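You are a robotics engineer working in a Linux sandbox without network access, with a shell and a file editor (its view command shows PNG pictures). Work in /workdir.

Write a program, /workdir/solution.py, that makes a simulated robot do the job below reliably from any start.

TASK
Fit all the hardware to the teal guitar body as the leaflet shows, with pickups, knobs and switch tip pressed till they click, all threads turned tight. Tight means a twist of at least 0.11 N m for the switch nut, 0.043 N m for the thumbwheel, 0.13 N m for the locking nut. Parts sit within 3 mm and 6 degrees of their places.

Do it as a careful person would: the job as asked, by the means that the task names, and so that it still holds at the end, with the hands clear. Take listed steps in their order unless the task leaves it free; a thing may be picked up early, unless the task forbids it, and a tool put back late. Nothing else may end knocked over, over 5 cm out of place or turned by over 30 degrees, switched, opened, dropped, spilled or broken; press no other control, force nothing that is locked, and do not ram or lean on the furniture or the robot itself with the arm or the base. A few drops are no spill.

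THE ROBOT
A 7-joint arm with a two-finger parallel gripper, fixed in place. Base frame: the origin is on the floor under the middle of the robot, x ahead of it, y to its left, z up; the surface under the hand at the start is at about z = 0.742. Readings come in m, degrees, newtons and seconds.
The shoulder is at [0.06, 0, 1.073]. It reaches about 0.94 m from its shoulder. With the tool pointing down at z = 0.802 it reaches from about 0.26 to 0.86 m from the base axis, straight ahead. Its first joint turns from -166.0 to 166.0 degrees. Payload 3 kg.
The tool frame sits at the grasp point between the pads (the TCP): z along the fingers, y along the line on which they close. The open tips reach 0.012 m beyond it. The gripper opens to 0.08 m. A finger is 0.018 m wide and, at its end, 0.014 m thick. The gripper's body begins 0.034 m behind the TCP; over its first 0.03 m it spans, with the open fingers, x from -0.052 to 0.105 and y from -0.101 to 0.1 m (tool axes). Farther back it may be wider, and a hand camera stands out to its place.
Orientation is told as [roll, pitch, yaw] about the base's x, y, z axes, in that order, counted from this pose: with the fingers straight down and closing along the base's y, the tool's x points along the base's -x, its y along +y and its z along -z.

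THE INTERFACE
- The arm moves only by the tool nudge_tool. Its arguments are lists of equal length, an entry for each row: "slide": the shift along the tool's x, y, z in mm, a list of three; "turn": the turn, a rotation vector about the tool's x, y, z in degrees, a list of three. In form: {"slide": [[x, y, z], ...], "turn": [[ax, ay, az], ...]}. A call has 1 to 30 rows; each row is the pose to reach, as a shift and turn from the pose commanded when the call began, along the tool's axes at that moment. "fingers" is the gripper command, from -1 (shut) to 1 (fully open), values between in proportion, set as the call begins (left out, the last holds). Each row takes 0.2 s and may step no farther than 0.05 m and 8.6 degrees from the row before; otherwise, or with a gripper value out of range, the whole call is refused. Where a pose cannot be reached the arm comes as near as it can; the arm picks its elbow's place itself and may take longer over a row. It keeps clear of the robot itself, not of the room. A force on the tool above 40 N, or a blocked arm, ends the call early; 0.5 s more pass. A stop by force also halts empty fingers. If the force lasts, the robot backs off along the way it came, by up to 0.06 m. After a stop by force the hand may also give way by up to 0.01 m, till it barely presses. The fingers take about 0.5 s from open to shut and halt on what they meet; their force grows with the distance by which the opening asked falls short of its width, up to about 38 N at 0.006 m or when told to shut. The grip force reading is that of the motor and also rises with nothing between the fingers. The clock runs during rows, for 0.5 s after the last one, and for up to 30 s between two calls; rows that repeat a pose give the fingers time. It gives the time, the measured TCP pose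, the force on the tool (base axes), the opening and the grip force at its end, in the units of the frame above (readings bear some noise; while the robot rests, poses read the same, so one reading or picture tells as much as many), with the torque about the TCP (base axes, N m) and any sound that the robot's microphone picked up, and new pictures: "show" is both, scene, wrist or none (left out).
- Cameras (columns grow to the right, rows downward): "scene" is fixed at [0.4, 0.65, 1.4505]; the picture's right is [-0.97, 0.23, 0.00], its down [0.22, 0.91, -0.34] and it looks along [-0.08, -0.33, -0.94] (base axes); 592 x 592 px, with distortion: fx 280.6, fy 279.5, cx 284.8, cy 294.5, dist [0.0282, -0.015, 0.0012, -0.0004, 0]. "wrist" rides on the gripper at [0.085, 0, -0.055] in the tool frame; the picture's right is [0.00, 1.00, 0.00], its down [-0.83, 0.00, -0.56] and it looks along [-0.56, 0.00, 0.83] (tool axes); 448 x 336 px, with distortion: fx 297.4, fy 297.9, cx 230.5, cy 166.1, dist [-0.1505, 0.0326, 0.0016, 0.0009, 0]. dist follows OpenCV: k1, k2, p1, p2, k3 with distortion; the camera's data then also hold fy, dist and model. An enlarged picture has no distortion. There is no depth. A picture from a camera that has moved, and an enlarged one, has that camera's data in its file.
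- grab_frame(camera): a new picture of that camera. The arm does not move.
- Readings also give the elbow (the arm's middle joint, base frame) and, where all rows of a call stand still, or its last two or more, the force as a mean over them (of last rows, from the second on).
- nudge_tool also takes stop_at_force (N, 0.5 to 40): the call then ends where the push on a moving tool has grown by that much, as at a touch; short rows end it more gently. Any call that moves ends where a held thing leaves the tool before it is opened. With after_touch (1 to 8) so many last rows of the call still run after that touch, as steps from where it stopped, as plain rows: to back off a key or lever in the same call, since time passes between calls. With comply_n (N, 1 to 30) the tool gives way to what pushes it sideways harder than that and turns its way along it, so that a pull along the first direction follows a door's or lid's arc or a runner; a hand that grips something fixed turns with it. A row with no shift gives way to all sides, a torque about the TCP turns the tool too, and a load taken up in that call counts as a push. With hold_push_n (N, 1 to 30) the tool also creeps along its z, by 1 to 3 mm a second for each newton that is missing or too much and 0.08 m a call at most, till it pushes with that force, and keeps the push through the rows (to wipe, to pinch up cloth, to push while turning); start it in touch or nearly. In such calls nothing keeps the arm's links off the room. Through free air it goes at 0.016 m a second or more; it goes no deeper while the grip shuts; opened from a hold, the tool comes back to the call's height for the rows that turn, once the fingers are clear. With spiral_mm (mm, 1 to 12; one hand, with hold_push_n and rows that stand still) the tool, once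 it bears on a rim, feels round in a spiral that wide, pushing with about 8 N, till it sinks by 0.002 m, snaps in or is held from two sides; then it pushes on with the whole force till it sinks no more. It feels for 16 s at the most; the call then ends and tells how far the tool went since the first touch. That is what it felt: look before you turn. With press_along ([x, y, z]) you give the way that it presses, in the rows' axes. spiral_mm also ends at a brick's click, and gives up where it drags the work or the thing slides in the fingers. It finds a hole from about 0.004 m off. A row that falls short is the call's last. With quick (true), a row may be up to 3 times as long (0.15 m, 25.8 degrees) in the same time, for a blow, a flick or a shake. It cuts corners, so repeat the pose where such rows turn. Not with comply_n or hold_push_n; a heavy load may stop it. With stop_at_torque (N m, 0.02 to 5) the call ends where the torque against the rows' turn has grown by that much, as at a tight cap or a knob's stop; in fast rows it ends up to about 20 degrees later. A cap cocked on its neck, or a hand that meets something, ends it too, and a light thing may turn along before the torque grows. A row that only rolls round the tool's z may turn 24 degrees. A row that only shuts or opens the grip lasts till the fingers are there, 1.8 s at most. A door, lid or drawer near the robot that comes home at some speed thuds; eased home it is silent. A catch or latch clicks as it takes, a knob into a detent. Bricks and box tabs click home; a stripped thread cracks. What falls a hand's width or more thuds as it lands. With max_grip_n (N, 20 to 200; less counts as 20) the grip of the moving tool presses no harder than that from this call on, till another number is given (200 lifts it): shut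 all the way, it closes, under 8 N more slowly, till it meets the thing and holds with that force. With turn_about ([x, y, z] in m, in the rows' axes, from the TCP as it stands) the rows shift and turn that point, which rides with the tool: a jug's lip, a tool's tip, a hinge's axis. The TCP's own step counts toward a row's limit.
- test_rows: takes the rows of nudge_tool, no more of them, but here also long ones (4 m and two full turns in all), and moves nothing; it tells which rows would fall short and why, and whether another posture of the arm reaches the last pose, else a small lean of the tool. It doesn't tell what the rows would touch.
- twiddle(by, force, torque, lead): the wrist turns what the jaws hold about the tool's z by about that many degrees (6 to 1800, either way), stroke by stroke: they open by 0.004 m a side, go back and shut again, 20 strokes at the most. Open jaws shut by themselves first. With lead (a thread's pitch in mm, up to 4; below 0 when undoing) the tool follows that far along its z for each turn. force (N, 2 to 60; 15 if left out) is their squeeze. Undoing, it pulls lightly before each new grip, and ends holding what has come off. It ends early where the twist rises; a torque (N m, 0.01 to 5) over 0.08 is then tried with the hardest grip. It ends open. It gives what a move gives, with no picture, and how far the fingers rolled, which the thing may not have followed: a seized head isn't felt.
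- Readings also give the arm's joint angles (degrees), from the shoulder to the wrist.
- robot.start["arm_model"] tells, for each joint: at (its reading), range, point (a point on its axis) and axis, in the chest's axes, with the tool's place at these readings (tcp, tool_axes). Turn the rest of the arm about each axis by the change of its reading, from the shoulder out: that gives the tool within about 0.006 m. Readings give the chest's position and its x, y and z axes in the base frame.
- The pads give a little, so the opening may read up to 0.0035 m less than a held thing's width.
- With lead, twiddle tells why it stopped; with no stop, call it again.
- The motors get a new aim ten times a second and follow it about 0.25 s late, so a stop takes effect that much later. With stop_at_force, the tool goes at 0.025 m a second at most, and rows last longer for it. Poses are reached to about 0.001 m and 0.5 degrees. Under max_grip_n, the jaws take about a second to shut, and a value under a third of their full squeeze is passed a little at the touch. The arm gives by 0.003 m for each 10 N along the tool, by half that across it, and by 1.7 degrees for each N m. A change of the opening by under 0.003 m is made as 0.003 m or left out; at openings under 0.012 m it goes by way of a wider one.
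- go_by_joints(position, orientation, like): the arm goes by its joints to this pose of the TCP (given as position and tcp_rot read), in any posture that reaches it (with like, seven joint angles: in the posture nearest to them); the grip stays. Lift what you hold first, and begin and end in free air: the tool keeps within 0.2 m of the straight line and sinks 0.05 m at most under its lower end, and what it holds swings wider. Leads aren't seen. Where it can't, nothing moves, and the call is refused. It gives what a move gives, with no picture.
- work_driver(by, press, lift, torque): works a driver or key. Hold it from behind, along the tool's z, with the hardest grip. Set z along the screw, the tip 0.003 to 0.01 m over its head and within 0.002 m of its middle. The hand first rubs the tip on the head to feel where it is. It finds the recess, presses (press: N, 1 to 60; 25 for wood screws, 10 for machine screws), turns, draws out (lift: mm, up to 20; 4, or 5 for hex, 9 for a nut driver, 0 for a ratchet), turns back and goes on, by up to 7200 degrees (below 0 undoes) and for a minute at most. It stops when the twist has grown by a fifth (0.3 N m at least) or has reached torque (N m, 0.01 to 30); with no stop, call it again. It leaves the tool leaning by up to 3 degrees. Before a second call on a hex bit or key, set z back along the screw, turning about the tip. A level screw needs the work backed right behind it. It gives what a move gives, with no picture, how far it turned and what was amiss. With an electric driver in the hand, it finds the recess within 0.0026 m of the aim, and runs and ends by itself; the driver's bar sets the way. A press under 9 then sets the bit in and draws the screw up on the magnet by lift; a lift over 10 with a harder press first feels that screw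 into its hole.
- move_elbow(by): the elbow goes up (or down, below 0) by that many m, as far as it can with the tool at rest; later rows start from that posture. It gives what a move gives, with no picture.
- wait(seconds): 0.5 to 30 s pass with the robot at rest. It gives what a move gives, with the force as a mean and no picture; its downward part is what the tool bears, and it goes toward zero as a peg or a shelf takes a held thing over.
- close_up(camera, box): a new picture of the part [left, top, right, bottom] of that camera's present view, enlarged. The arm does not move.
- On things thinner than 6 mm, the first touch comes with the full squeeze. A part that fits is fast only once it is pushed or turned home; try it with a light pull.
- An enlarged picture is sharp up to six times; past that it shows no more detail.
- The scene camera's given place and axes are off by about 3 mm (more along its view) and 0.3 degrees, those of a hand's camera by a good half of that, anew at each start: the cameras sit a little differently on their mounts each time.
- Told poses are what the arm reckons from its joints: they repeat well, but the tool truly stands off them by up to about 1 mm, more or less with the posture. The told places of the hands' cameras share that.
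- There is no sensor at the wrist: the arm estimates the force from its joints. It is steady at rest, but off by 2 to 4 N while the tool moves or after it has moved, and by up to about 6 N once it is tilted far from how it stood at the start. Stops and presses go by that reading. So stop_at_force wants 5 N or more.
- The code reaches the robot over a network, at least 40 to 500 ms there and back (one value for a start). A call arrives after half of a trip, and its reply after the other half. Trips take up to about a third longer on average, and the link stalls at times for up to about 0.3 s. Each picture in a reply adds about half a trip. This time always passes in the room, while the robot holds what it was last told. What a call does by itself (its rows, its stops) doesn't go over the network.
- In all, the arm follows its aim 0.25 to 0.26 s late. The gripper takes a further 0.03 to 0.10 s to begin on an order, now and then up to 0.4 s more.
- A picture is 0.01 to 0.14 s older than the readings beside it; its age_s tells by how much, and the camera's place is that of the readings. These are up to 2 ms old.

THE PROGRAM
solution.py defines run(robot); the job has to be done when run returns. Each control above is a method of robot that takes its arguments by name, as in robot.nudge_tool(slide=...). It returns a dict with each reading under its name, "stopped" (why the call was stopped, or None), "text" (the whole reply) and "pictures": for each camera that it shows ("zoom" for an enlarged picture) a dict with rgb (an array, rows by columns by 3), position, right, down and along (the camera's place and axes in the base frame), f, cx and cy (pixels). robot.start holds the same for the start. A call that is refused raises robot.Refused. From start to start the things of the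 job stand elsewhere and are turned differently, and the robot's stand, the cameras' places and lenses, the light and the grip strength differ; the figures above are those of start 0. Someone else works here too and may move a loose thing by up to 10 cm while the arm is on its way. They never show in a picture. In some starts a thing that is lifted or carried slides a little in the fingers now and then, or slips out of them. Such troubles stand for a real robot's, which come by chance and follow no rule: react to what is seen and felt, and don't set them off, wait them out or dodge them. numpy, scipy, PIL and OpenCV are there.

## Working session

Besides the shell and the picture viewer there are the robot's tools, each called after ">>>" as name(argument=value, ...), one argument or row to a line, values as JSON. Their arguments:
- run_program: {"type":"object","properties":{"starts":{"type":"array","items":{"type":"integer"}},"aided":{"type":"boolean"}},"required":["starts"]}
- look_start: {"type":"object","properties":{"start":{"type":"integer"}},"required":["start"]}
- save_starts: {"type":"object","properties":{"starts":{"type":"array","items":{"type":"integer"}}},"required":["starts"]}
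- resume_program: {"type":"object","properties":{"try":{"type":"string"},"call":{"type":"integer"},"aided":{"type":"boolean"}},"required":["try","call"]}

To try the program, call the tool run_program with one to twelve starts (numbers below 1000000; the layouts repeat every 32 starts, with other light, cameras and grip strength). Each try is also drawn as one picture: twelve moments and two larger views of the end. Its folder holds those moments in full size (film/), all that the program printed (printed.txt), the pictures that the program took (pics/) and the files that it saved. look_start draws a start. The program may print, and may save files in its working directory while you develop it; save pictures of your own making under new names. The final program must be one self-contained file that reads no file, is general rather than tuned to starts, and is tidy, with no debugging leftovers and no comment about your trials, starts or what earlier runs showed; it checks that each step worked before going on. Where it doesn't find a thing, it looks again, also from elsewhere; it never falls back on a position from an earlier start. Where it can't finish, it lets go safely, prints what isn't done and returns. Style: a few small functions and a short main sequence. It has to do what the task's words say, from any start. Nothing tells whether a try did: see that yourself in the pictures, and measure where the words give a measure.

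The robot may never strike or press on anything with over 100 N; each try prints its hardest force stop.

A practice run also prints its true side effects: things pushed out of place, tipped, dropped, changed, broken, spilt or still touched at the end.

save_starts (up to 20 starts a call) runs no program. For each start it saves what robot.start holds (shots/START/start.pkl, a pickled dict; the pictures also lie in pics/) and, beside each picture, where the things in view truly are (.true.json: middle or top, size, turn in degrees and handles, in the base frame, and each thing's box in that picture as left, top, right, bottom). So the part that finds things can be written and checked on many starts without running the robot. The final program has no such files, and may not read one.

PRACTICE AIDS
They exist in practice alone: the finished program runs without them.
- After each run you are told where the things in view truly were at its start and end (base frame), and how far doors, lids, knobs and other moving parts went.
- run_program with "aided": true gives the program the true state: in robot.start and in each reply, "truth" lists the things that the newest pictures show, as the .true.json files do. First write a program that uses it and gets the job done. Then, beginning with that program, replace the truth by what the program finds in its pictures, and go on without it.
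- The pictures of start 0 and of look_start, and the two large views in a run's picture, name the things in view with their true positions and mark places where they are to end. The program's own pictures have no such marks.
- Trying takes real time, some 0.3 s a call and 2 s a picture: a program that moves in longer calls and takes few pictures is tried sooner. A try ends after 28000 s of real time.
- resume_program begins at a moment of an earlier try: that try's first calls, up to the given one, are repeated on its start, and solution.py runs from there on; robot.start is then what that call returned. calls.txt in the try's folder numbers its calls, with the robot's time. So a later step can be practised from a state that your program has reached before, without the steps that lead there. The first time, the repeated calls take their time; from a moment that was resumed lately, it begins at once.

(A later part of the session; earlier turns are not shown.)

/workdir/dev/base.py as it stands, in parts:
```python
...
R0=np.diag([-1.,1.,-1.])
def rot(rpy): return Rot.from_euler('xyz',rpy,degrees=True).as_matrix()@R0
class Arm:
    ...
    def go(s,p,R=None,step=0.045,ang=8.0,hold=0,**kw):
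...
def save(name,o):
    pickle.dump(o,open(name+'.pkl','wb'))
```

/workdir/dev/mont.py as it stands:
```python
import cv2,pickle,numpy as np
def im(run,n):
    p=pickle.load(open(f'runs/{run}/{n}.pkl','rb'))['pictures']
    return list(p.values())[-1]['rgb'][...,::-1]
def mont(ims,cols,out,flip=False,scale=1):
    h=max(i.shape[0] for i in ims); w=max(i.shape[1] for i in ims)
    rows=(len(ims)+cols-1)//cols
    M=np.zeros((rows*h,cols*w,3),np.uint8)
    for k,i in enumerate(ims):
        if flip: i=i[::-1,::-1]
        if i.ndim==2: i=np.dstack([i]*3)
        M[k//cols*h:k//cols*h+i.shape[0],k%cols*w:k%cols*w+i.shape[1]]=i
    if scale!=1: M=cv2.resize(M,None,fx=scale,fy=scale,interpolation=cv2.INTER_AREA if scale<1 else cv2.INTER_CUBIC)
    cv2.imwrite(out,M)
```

View /workdir/v/a.png

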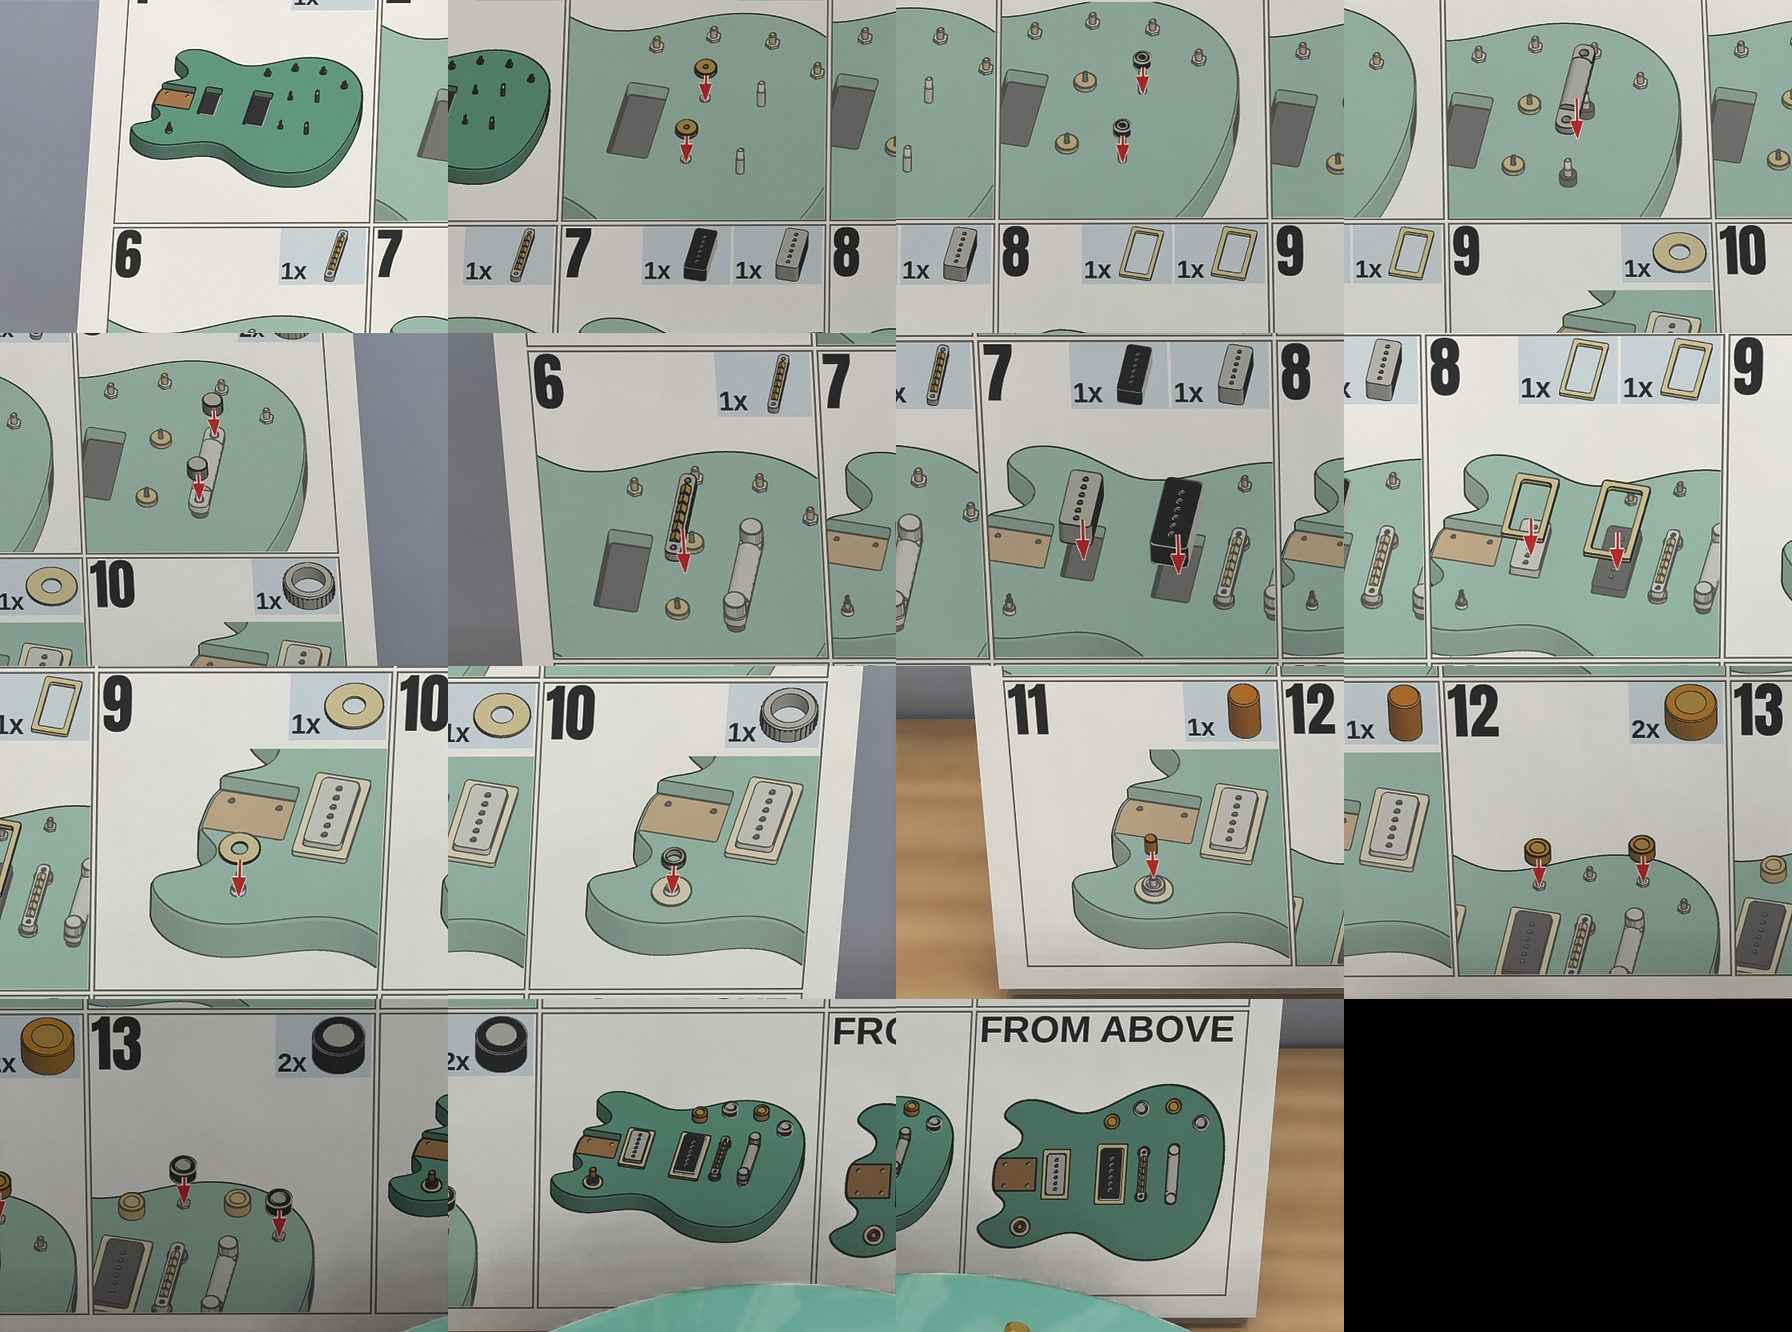

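View /workdir/v/b.png

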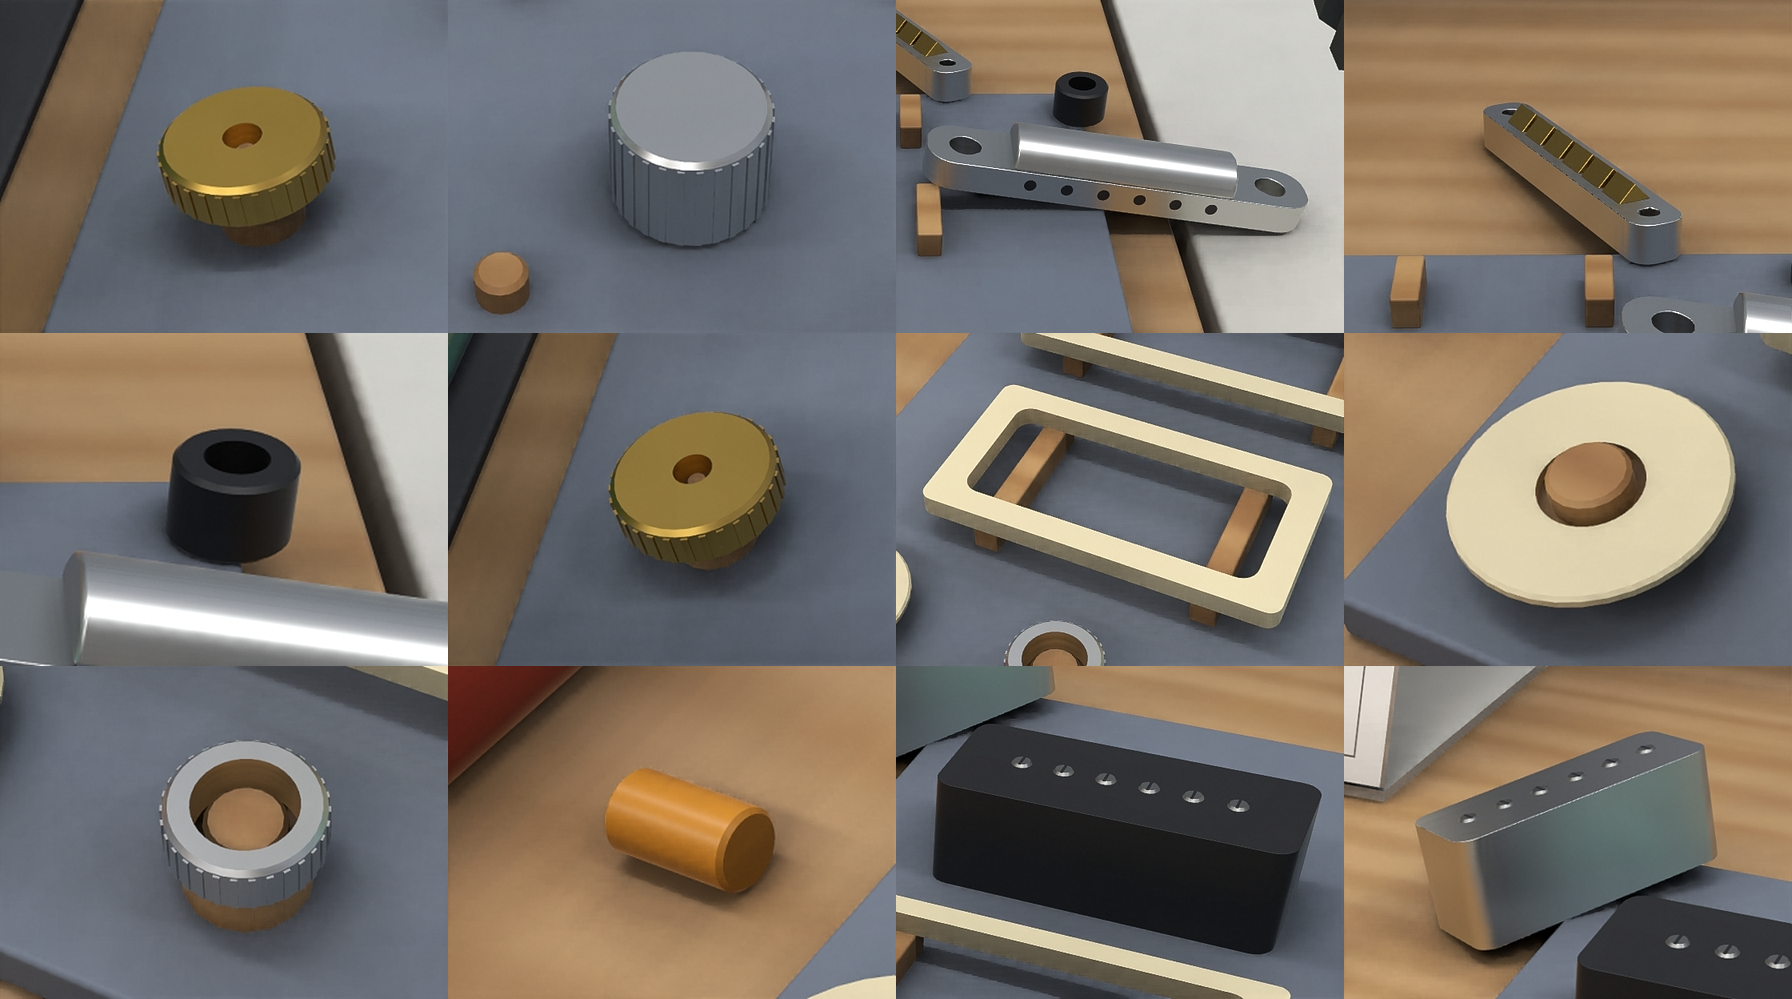

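View /workdir/v/c.png

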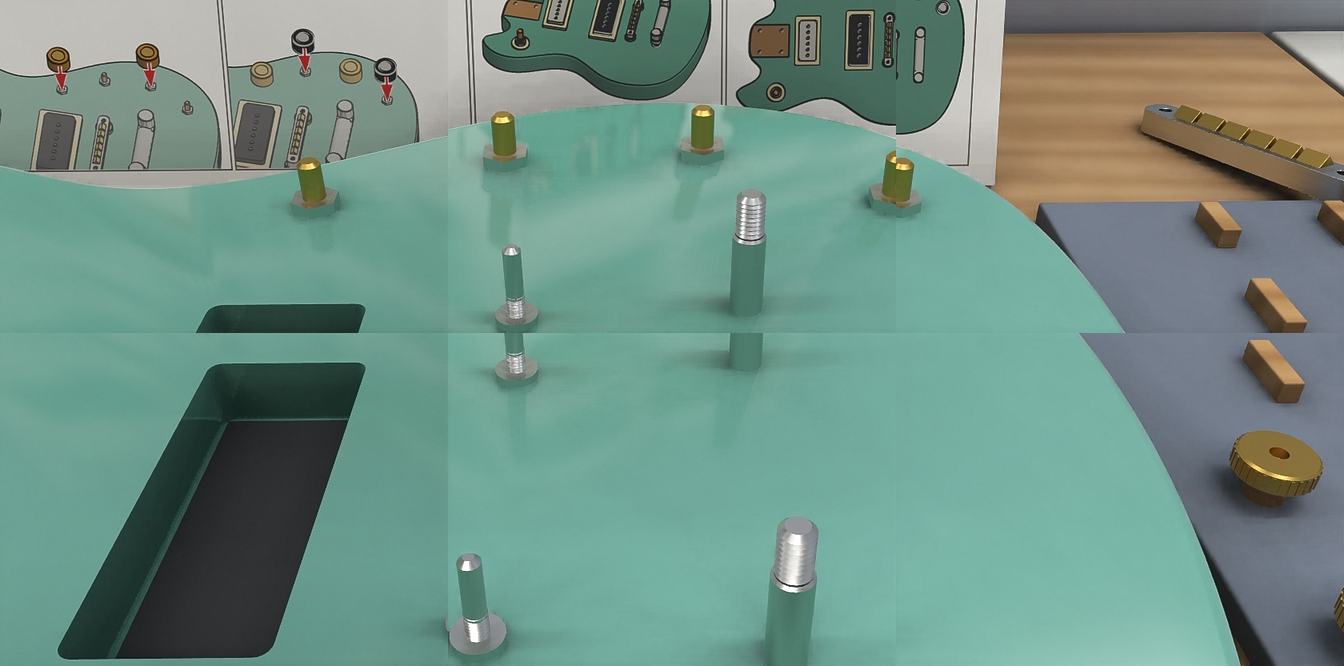

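```bash
cd /workdir; python3 -c "
import json,pickle,collections,numpy as np
s=np.sqrt(.5)
def b(c): return np.round([ (c[0]-c[1])*s,(c[0]+c[1])*s ],3)
for i in range(32):
    th={}
    for cam in ('scene','wrist'):
        for t in json.load(open(f'shots/{i}/pics/000_{cam}.true.json'))['things']:
            th[(t['name'],tuple(t['centre']))]=t
    tw=[(b(t['centre']).tolist(),t['yaw']) for t in th.values() if t['name']=='thumbwheel']
    rg=[(b(t['centre']).tolist(),t['yaw']) for t in th.values() if t['name']=='small pickup ring']
    far=max((round(float(np.hypot(t['centre'][0]-.06,t['centre'][1])),3),t['name']) for t in th.values())
    print(i,tw,rg,far)
"; python3 - <<'EOF'
import cv2,numpy as np,sys
sys.path.insert(0,'/workdir/dev')
from mont import *
ims=[]
for i,(x,y) in {1:(370,130),2:(450,110),7:(360,140),26:(400,130),28:(420,130),16:(420,130)}.items():
    a=cv2.imread(f'/workdir/shots/{i}/pics/000_scene.png'); ims.append(cv2.resize(a[max(0,y-130):y+130,x-130:x+130],None,fx=2,fy=2,interpolation=cv2.INTER_CUBIC))
mont(ims,3,'/workdir/v/a.png')
EOF
```

```text
0 [([0.182, 0.602], -45.0), ([0.182, 0.552], -45.0)] [([-0.35, 0.487], 45.0)] (0.802, 'neck pickup')
1 [([0.232, 0.552], -45.0), ([0.232, 0.502], -45.0)] [([-0.318, 0.506], 44.0)] (0.79, 'neck pickup')
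2 [([0.282, 0.602], -45.0), ([0.282, 0.552], -45.0)] [([-0.25, 0.487], 45.0)] (0.822, 'bridge pickup')
3 [([0.182, 0.602], -45.0), ([0.182, 0.552], -45.0)] [([-0.38, 0.469], 40.0)] (0.808, 'locking nut')
4 [([0.182, 0.602], -45.0), ([0.182, 0.552], -45.0)] [([-0.35, 0.487], 45.0)] (0.808, 'neck pickup')
5 [([0.232, 0.502], -45.0)] [([-0.3, 0.437], 45.0)] (0.81, 'spacer')
6 [([0.554, 0.297], -90.0), ([0.519, 0.262], -90.0)] [([0.083, 0.614], 4.0)] (0.794, 'bridge pickup')
7 [([0.232, 0.652], -45.0), ([0.232, 0.602], -45.0)] [([-0.325, 0.512], 46.0)] (0.862, 'neck pickup')
8 [([0.182, 0.652], -45.0), ([0.182, 0.602], -45.0)] [([-0.35, 0.537], 45.0)] (0.831, 'bridge')
9 [([0.232, 0.552], -45.0), ([0.232, 0.502], -45.0)] [([-0.332, 0.507], 39.0)] (0.776, 'bridge pickup')
10 [([0.232, 0.552], -45.0), ([0.232, 0.502], -45.0)] [([-0.324, 0.423], 50.0)] (0.786, 'bridge pickup')
11 [([0.132, 0.552], -45.0), ([0.132, 0.502], -45.0)] [([-0.404, 0.427], 45.0)] (0.771, 'neck pickup')
12 [([0.132, 0.602], -45.0), ([0.132, 0.552], -45.0)] [([-0.404, 0.476], 47.0)] (0.86, 'bridge pickup')
13 [([0.182, 0.602], -45.0), ([0.182, 0.552], -45.0)] [([-0.35, 0.487], 45.0)] (0.831, 'neck pickup')
14 [([0.182, 0.602], -45.0), ([0.182, 0.552], -45.0)] [([-0.375, 0.489], 49.0)] (0.866, 'bridge pickup')
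15 [([0.182, 0.652], -45.0), ([0.182, 0.602], -45.0)] [([-0.35, 0.537], 45.0)] (0.823, 'neck pickup')
16 [([0.132, 0.602], -45.0), ([0.132, 0.552], -45.0)] [([-0.4, 0.487], 45.0)] (0.845, 'neck pickup')
17 [([0.232, 0.552], -45.0), ([0.232, 0.502], -45.0)] [([-0.3, 0.437], 45.0)] (0.844, 'neck pickup')
18 [([0.132, 0.552], -45.0), ([0.132, 0.502], -45.0)] [([-0.4, 0.437], 45.0)] (0.828, 'neck pickup')
19 [([0.132, 0.552], -45.0), ([0.132, 0.502], -45.0)] [([-0.4, 0.437], 45.0)] (0.851, 'bridge pickup')
20 [([0.282, 0.602], -45.0), ([0.282, 0.552], -45.0)] [([-0.25, 0.487], 45.0)] (0.807, 'neck pickup')
21 [([0.554, 0.368], -90.0), ([0.519, 0.332], -90.0)] [([0.097, 0.663], 0.0)] (0.877, 'bridge pickup')
22 [([0.132, 0.602], -45.0), ([0.132, 0.552], -45.0)] [([-0.405, 0.479], 45.0)] (0.88, 'neck pickup')
23 [] [([-0.32, 0.499], 44.0)] (0.831, 'neck pickup')
24 [([0.182, 0.552], -45.0), ([0.182, 0.502], -45.0)] [([-0.366, 0.429], 52.0)] (0.822, 'neck pickup')
25 [([0.432, 0.552], -45.0), ([0.432, 0.501], -45.0)] [([-0.1, 0.437], 45.0)] (0.826, 'locking nut')
26 [([0.182, 0.652], -45.0), ([0.182, 0.602], -45.0)] [([-0.35, 0.537], 45.0)] (0.847, 'neck pickup')
27 [([0.232, 0.602], -45.0), ([0.232, 0.552], -45.0)] [([-0.3, 0.486], 45.0)] (0.819, 'neck pickup')
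28 [([0.232, 0.552], -45.0), ([0.232, 0.502], -45.0)] [([-0.306, 0.432], 47.0)] (0.778, 'bridge pickup')
29 [([0.282, 0.602], -45.0), ([0.282, 0.552], -45.0)] [([-0.25, 0.487], 45.0)] (0.826, 'bridge pickup')
30 [] [([-0.4, 0.437], 45.0)] (0.823, 'bridge pickup')
31 [([0.132, 0.602], -45.0), ([0.132, 0.552], -45.0)] [([-0.4, 0.487], 45.0)] (0.791, 'bridge pickup')
```

View /workdir/v/a.png

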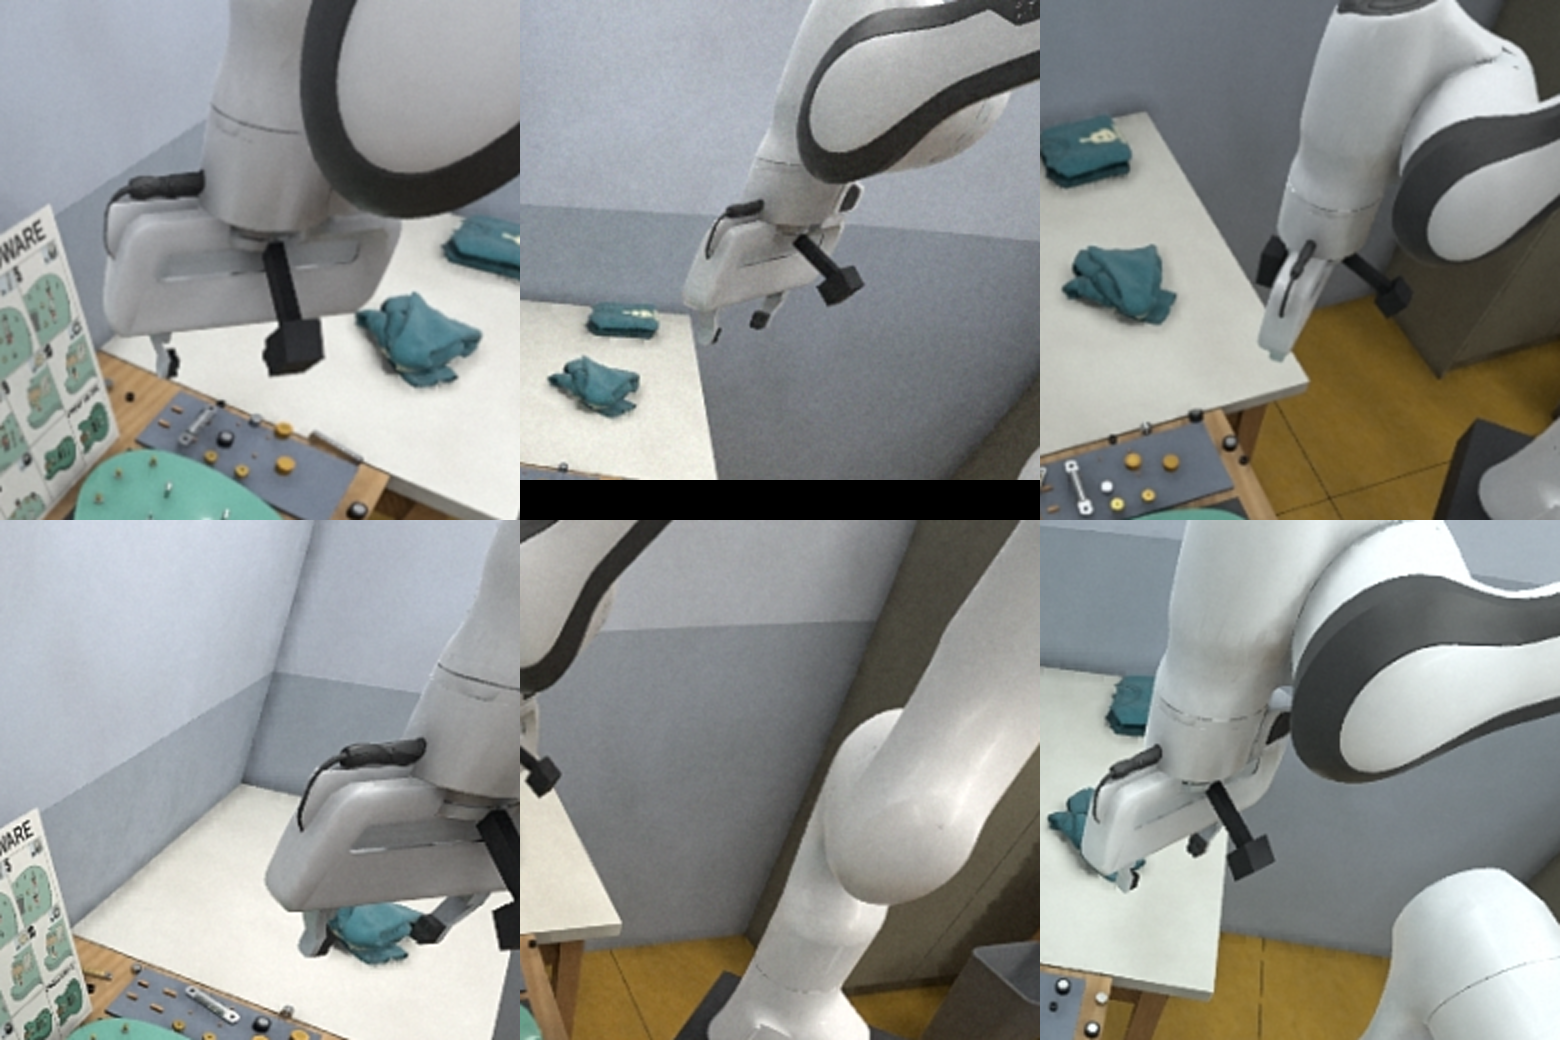

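```bash
cd /workdir; cat >> dev/base.py <<'EOF'
def campose(target,dist,yaw,elev):
    R=Rot.from_euler('z',yaw,degrees=True).as_matrix()@Rot.from_euler('y',elev-55.83,degrees=True).as_matrix()@R0
    al=R@np.array([-0.5618,0,0.8273]); c=np.array(target)-al*dist
    return c-R@np.array([0.085,0,-0.055]),R
def proj(c,P):
    d=np.array(P)-c['position']; z=d@c['along']; x=d@c['right']/z; y=d@c['down']/z
    k=c.get('dist',[0,0]); r=x*x+y*y; s=1+k[0]*r+k[1]*r*r
    return c['cx']+c['f']*x*s,c['cy']+c.get('fy',c['f'])*y*s,z
EOF
cat dev/base.py > solution.py; cat >> solution.py <<'EOF'
def run(robot):
    a=Arm(robot); c=robot.start['pictures']['scene']
    P=np.array([0.42,0.15,1.15]); v=P-c['position']; v/=np.linalg.norm(v)
    def shot(name,P,w):
        u,vv,z=proj(c,P); h=w*c['f']/z/2
        save(name,dict(robot.close_up(camera='scene',box=[float(x) for x in (max(0,u-h),max(0,vv-h),u+h,vv+h)]),pose=(a.last['position'],a.last['tcp_rot'])))
    y=v; x=np.cross(y,[0,0,-1.]); x/=np.linalg.norm(x); z=np.cross(x,y)
    R=np.c_[x,y,z]; a.go(P,R,hold=2); print(a.last['text'])
    shot('s0',P-z*0.08,0.3); shot('s1',P-z*0.02,0.1)
    R=np.c_[-y,x,z]; a.go(P,R,hold=2); print(a.last['text'])
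    shot('s2',P-z*0.08,0.3); shot('s3',P-z*0.02,0.14)
    a.go(P,R,hold=4,fingers=-1); shot('s4',P-z*0.02,0.1)
    p,R=campose([0.65,0.0,0.74],0.25,0,60)
    for i,f in enumerate((-1,-0.5,0,1)):
        a.go(p,R,hold=4,fingers=f); print(f,a.last['grip_width'],a.last['gripper_force'])
        b=[[190,240,270,320],[150,216,310,336],[150,216,310,336],[40,236,140,336]][i]
        save(f'f{i}',dict(robot.close_up(camera='wrist',box=b),pose=(a.last['position'],a.last['tcp_rot'],a.last['grip_width'])))
    for b in ([0,0,448,336],[0,0,448,100],[0,0,100,336],[0,0,10,10]):
        z=robot.close_up(camera='wrist',box=b); print(b,z['text'],z['pictures']['zoom']['rgb'].shape, z.keys())
    print(robot.test_rows(slide=[[0,0,-100],[-600,0,-100]],turn=[[0,0,0],[0,0,0]]))
EOF
```

```text
(no output)
```

>>> run_program(
  starts=[4],
)

```text
start 4: the program ran to its end; ended at 26 s after 21 calls; force stops 0; side effects: none; picture: runs/007_start4/film.png
truly, at the start (base frame, m): small pickup ring middle [0.097, 0.592, 0.757], turned 45.0 degrees; large pickup ring middle [0.145, 0.64, 0.757], turned 45.0 degrees; bridge middle [0.697, 0.317, 0.754], turned -34.0 degrees; tailpiece middle [0.662, 0.213, 0.753], turned 69.0 degrees; spacer middle [0.711, 0.266, 0.747], turned 42.0 degrees; spacer middle [0.685, 0.399, 0.745], turned 169.0 degrees; neck pickup middle [0.277, 0.778, 0.757], turned -110.0 degrees; bridge pickup middle [0.128, 0.771, 0.753], turned -31.0 degrees; thumbwheel middle [0.554, 0.297, 0.758], turned -45.0 degrees; locking nut middle [0.584, 0.245, 0.755], turned 93.0 degrees; thumbwheel middle [0.519, 0.262, 0.758], turned -45.0 degrees; locking nut middle [0.549, 0.111, 0.747], turned -89.0 degrees; volume knob middle [0.528,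 0.212, 0.755], turned -110.0 degrees; tone knob middle [0.422, 0.131, 0.747], turned 24.0 degrees; volume knob middle [0.491, 0.171, 0.755], turned 151.0 degrees; tone knob middle [0.602, 0.179, 0.755], turned 23.0 degrees
truly, at the end (base frame, m): small pickup ring middle [0.097, 0.592, 0.757], turned 45.0 degrees; large pickup ring middle [0.145, 0.64, 0.757], turned 45.0 degrees; tailpiece middle [0.662, 0.213, 0.753], turned 69.0 degrees; neck pickup middle [0.277, 0.778, 0.757], turned -110.0 degrees; bridge pickup middle [0.128, 0.771, 0.753], turned -31.0 degrees; locking nut middle [0.549, 0.111, 0.747], turned -89.0 degrees; volume knob middle [0.528, 0.212, 0.755], turned -110.0 degrees; tone knob middle [0.422, 0.131, 0.747], turned 24.0 degrees; volume knob middle [0.491, 0.171, 0.755], turned 151.0 degrees; tone knob middle [0.602, 0.179, 0.755], turned 23.0 degrees; teal t-shirt middle [0.773, -0.143, 0.763], its own corners (two of the hem, then the upper outer ends) [[0.724, -0.219, 0.742], [0.815, -0.211, 0.755], [0.874, -0.165, 0.751], [0.676, -0.096, 0.741]], the middle of its top edge [0.872, -0.09, 0.754], 24% lying open; parts board middle [0.564, 0.238, 0.749], turned -45.0 degrees
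time_s: 2.7
position: [0.4198, 0.1495, 1.1502]
tcp_rot: [-24.9, 0.1, -1.9]
ft_force: [-0.4, -0.9, 0.9]
mean force: [-0.27, -1.22, 1.21]
wrist_torque: [-0.11, 0.31, 0.1]
grip_width: 0.0801
gripper_force: 0.1
joint angles: [44.7, -22.4, -10.1, 129.1, -23.2, 89.3, 41.4]
elbow: [0.0379, -0.0421, 1.3959]
joints allow a turn about the tool's z of: [80.0, -300.0]
chest position: [0.0, -0.0001, 1.0729]
chest axes: [[1.0, 0.0, 0.0], [0.0, 1.0, 0.0], [0.0, 0.0, 1.0]]
time_s: 7.4
position: [0.42, 0.1503, 1.151]
tcp_rot: [0.2, 24.9, 88.2]
ft_force: [-0.7, 1.3, 1.5]
mean force: [-0.77, 0.57, 1.26]
wrist_torque: [-0.38, 0.24, 0.18]
grip_width: 0.0801
gripper_force: 0.0
joint angles: [57.3, -23.6, -20.7, 128.6, -26.4, 91.3, -45.1]
elbow: [0.0539, -0.0631, 1.3929]
joints allow a turn about the tool's z of: [170.0, -210.0]
chest position: [0.0, -0.0001, 1.0729]
chest axes: [[1.0, 0.0, 0.0], [0.0, 1.0, 0.0], [0.0, 0.0, 1.0]]
-1 0.0 18.4
-0.5 0.0199 0.1
0 0.04 0.1
1 0.0801 0.0
[0, 0, 448, 336] 0.86 times; it has an f, cx and cy of its own (333, 448, 3) dict_keys(['stopped', 'text', '0.86 times; it has an f, cx and cy of its own', 'pictures'])
[0, 0, 448, 100] 0.87 times; it has an f, cx and cy of its own (333, 448, 3) dict_keys(['stopped', 'text', '0.87 times; it has an f, cx and cy of its own', 'pictures'])
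[0, 0, 100, 336] 0.86 times; it has an f, cx and cy of its own (333, 448, 3) dict_keys(['stopped', 'text', '0.86 times; it has an f, cx and cy of its own', 'pictures'])
[0, 0, 10, 10] 13.22 times; it has an f, cx and cy of its own (333, 448, 3) dict_keys(['stopped', 'text', '13.22 times; it has an f, cx and cy of its own', 'pictures'])
{'stopped': None, 'text': 'would fall short: row 2 (row 2: the arm is stretched; short by 0.37 m and 0.0 degrees; no clear posture reaches the last pose from here)', 'would fall short': 'row 2 (row 2: the arm is stretched; short by 0.37 m and 0.0 degrees; no clear posture reaches the last pose from here)', 'pictures': {}}
```

```bash
cd /workdir; python3 - <<'EOF'
import sys; sys.path.insert(0,'dev')
from mont import *; from base import *
r='007_start4'; ims=[]
for n,ax,st in (('s0',0,.02),('s2',1,.02),('s1',0,.01),('s3',1,.01),('s4',1,.01)):
    o=pickle.load(open(f'runs/{r}/{n}.pkl','rb')); c=o['pictures']['zoom']; p=np.array(o['pose'][0]); R=rot(o['pose'][1])
    I=cv2.resize(c['rgb'][...,::-1].copy(),(592,592)) if c['rgb'].shape[0]==c['rgb'].shape[1] else c['rgb'][...,::-1].copy(); k=I.shape[0]/c['rgb'].shape[0]
    for a in np.arange(-.14,.141,st):
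        for z in np.arange(-.24,.03,st):
            q=np.zeros(3); q[ax]=a; q[2]=z; u,v,_=proj(c,p+R@q)
            cv2.circle(I,(int(u*k),int(v*k)),2 if abs(a)<1e-6 or abs(z)<1e-6 else 1,(0,0,255),-1)
    ims.append(I)
mont(ims,3,'v/a.png')
mont([im(r,f'f{i}') for i in range(4)],4,'v/b.png')
EOF
```

```text
(no output)
```

View /workdir/v/a.png

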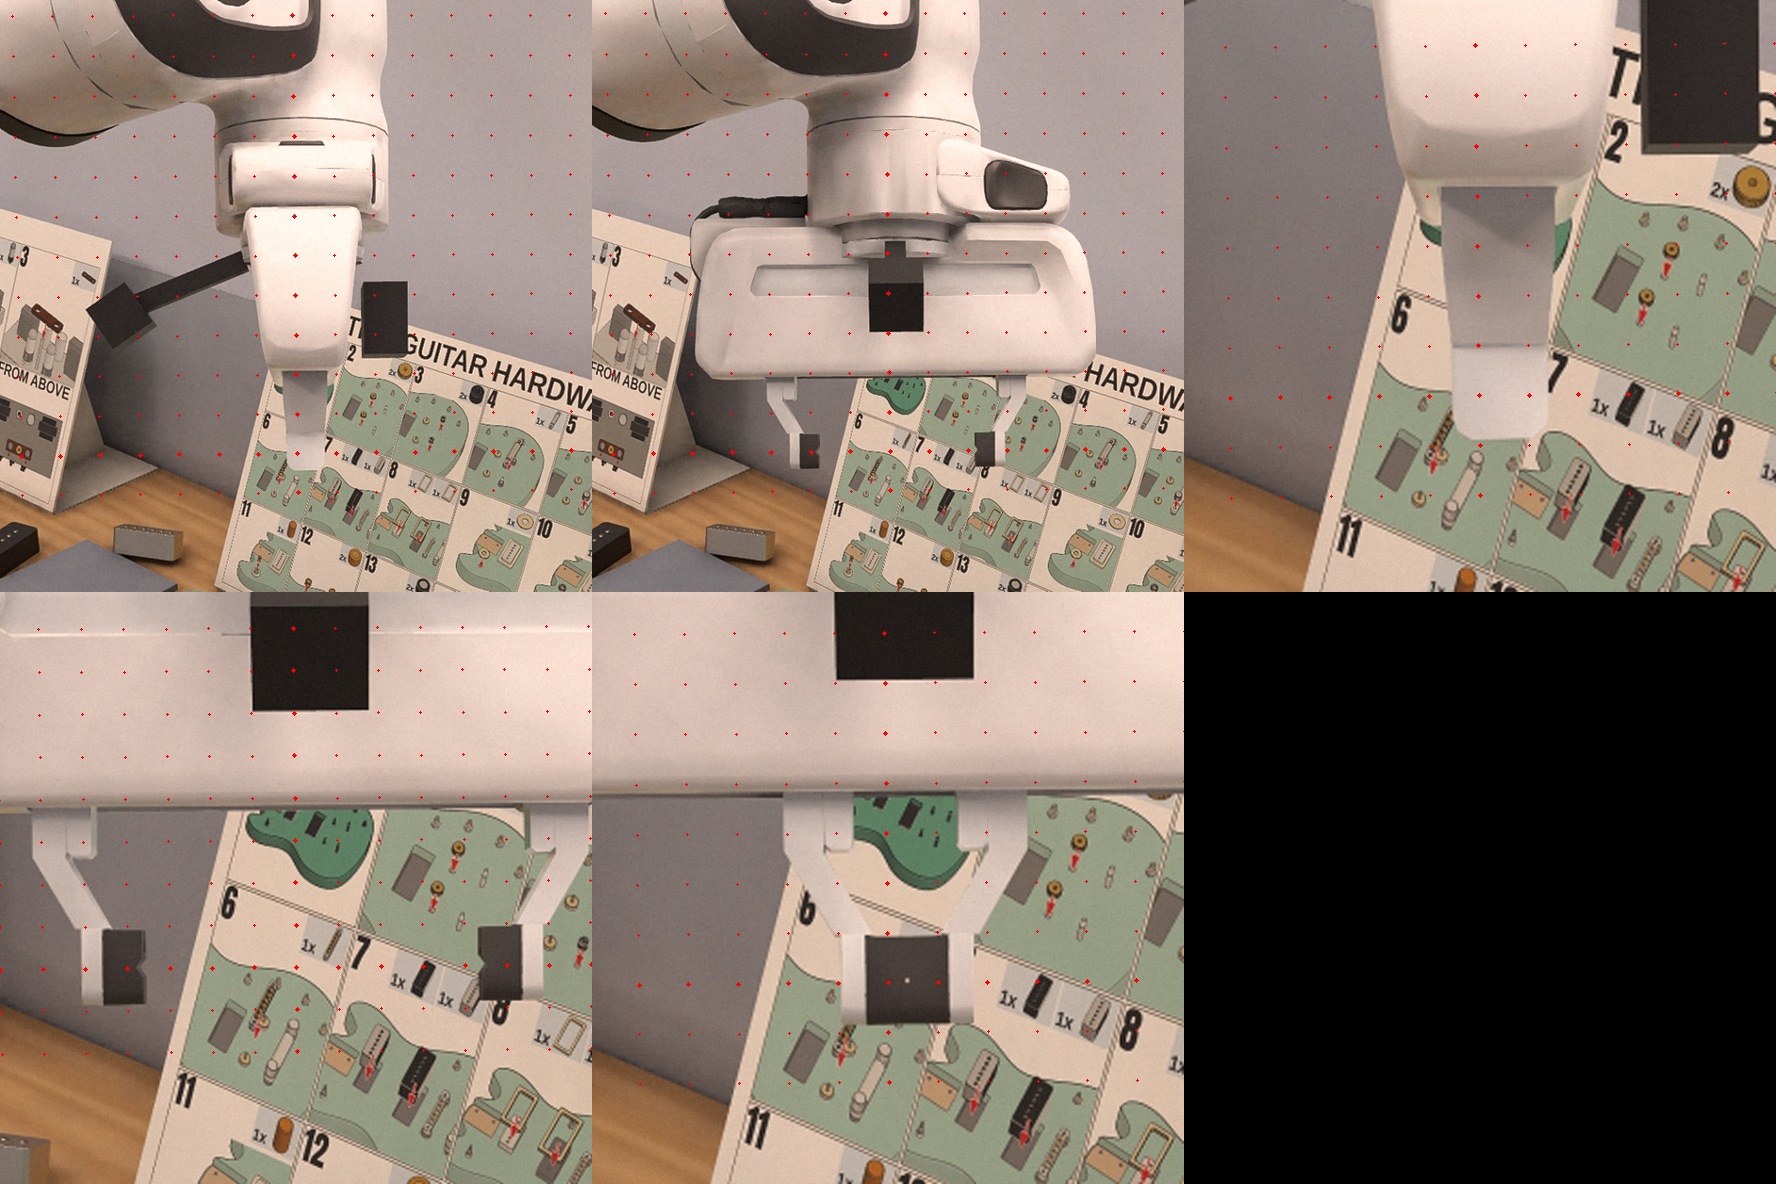

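View /workdir/v/b.png

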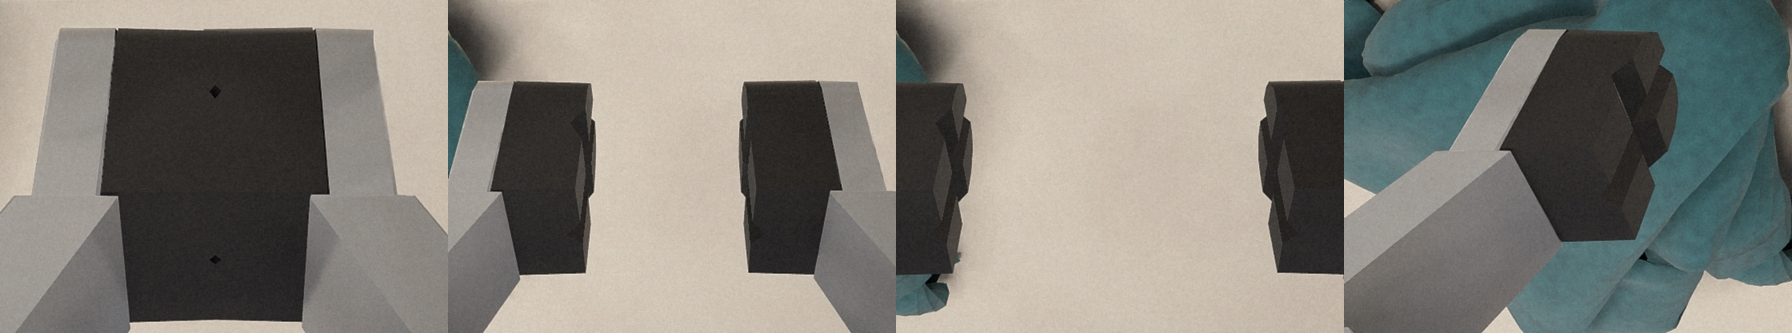

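```bash
cd /workdir; python3 - <<'EOF'
import sys,glob; sys.path.insert(0,'dev')
from base import *
np.set_printoptions(precision=2,suppress=True,linewidth=200)
def rel(o):
    c=o['pictures']['wrist']; R=rot(o['tcp_rot']); C=np.c_[c['right'],c['down'],c['along']]
    N=np.c_[[0,1,0],[-.8273,0,-.5618],[-.5618,0,.8273]]
    return R.T@(c['position']-o['position'])*1000, Rot.from_matrix(R.T@C@N.T).as_rotvec(degrees=True)
for i in range(12):
    o=pickle.load(open(f'shots/{i}/start.pkl','rb')); print(i,*rel(o),o['pictures']['wrist']['cx'],o['pictures']['wrist']['dist'])
for f in glob.glob('runs/00[56]*/*.pkl'):
    o=pickle.load(open(f,'rb'))
    if 'wrist' in o['pictures']: print(f,*rel(o))
EOF
cat runs/007_start4/calls.txt; ls -la --time-style=full-iso runs/007_start4 runs/006_start0 | grep -E "leaf.pkl|ls_z6|film.png|s0.pkl|f3.pkl|solution"
```

```text
0 [ 84.6   -0.75 -56.1 ] [ 0.09  0.   -0.01] 230.5 [-0.15  0.03  0.    0.    0.  ]
1 [ 84.7   0.4 -55.8] [-0.02  0.03  0.03] 230.5 [-0.15  0.03  0.    0.    0.  ]
2 [ 84.7   -0.6  -55.85] [-0.03 -0.07 -0.  ] 230.5 [-0.15  0.03  0.    0.    0.  ]
3 [ 84.6   0.4 -55.9] [0.09 0.   0.05] 230.5 [-0.15  0.03  0.    0.    0.  ]
4 [ 86.    0.6 -56. ] [ 0.   -0.    0.09] 230.5 [-0.15  0.03  0.    0.    0.  ]
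5 [ 84.2  -0.1 -55.9] [ 0.03 -0.03 -0.02] 230.5 [-0.15  0.03  0.    0.    0.  ]
6 [ 85.1    1.15 -55.7 ] [-0.02 -0.06  0.02] 230.5 [-0.15  0.03  0.    0.    0.  ]
7 [ 84.3   0.1 -55.5] [ 0.04 -0.02 -0.11] 230.5 [-0.15  0.03  0.    0.    0.  ]
8 [ 85.   -1.2 -56.1] [-0.11 -0.03 -0.06] 230.5 [-0.15  0.03  0.    0.    0.  ]
9 [ 84.7   -0.15 -55.7 ] [-0.07 -0.03 -0.04] 230.5 [-0.15  0.03  0.    0.    0.  ]
10 [ 85.2   -0.75 -55.6 ] [ 0.   -0.04  0.05] 230.5 [-0.15  0.03  0.    0.    0.  ]
11 [ 84.9   1.4 -56.1] [0.05 0.05 0.05] 230.5 [-0.15  0.03  0.    0.    0.  ]
runs/006_start0/leaf2.pkl [ 84.63  -0.73 -56.07] [-0.01  0.01 -0.05]
runs/006_start0/rs.pkl [ 84.9   -0.87 -56.04] [-0.02  0.02 -0.09]
runs/006_start0/side.pkl [ 84.85  -0.75 -55.99] [ 0.04 -0.02 -0.06]
runs/006_start0/ls.pkl [ 85.45  -0.66 -55.9 ] [-0.04  0.   -0.03]
runs/006_start0/leaf.pkl [ 84.96  -0.88 -56.11] [ 0.07  0.03 -0.02]
runs/005_start0/body.pkl [ 85.9   -0.83 -55.72] [ 0.02 -0.   -0.01]
runs/005_start0/right.pkl [ 86.    -0.98 -55.89] [ 0.01 -0.   -0.03]
runs/005_start0/left.pkl [ 85.93  -0.92 -55.68] [ 0.11 -0.   -0.06]
runs/005_start0/leaf.pkl [ 84.96  -0.88 -56.11] [ 0.07  0.03 -0.02]
1 2.7 s nudge_tool
2 3.1 s close_up
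3 3.6 s close_up
4 7.4 s nudge_tool
5 7.7 s close_up
6 8.1 s close_up
7 10.9 s nudge_tool
8 11.3 s close_up
9 15.5 s nudge_tool
10 15.8 s close_up
11 18.1 s nudge_tool
12 18.4 s close_up
13 20.6 s nudge_tool
14 20.9 s close_up
15 23.1 s nudge_tool
16 23.4 s close_up
17 24.0 s close_up
18 24.4 s close_up
19 25.0 s close_up
20 25.4 s close_up
21 25.9 s test_rows
-rw-r--r-- 1 agent agent 948739 1970-01-01 00:00:00.000000000 +0000 film.png
-rw-r--r-- 1 agent agent 455389 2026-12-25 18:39:40.325982240 +0000 leaf.pkl
-rw-r--r-- 1 agent agent 450258 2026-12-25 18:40:16.758105549 +0000 ls_z6.pkl
-rw-r--r-- 1 agent agent   3582 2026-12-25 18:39:36.817900169 +0000 solution.py
-rw-r--r-- 1 agent agent  448294 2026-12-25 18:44:58.675842395 +0000 f3.pkl
-rw-r--r-- 1 agent agent  744488 1970-01-01 00:00:00.000000000 +0000 film.png
-rw-r--r-- 1 agent agent 1052125 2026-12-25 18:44:35.114030880 +0000 s0.pkl
-rw-r--r-- 1 agent agent    3099 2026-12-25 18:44:30.087929409 +0000 solution.py
```

```bash
cd /workdir; cat > dev/t1.py <<'EOF'
import sys,glob; sys.path.insert(0,'dev')
from base import *; from mont import *
def ortho(c,org,yaw,z,xs,ys):
    X,Y=np.meshgrid(xs,ys); a=np.radians(yaw)
    P=np.dstack([org[0]+X*np.cos(a)-Y*np.sin(a),org[1]+X*np.sin(a)+Y*np.cos(a),np.full_like(X,z)])
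    d=P-c['position']; Z=d@c['along']; x=d@c['right']/Z; y=d@c['down']/Z
    k=c.get('dist',[0,0]); r=x*x+y*y; s=1+k[0]*r+k[1]*r*r
    u=c['cx']+c['f']*x*s; v=c['cy']+c.get('fy',c['f'])*y*s; u[(Z<0)|(r>2.2)]=-9
    return cv2.remap(c['rgb'],u.astype('f4'),v.astype('f4'),cv2.INTER_LINEAR)
if __name__=='__main__':
    ims=[]
    for i in range(32):
        o=pickle.load(open(f'shots/{i}/start.pkl','rb'))
        ims.append(ortho(o['pictures']['scene'],(0.35,0.35),0,0.785,np.arange(-.4,.5,.004),np.arange(.4,-.4,-.004))[...,::-1])
    mont(ims,8,'v/a.png')
    xs=np.arange(-.22,.22,.0005); ys=np.arange(.17,-.17,-.0005); acc=0;n=0
    for i in range(4):
        c=pickle.load(open(f'runs/005_start0/body_z{i}.pkl','rb'))['pictures']['zoom']
        I=ortho(c,(0.36,0.444),-45,0.787,xs,ys).astype(float); m=cv2.erode((I.sum(2)>0).astype('u1'),np.ones((5,5)))[...,None]; acc=acc+I*m; n=n+m
    cv2.imwrite('v/b.png',(acc/np.maximum(n,1)).astype('u1')[...,::-1])
EOF
python3 dev/t1.py
```

```text
(no output)
```

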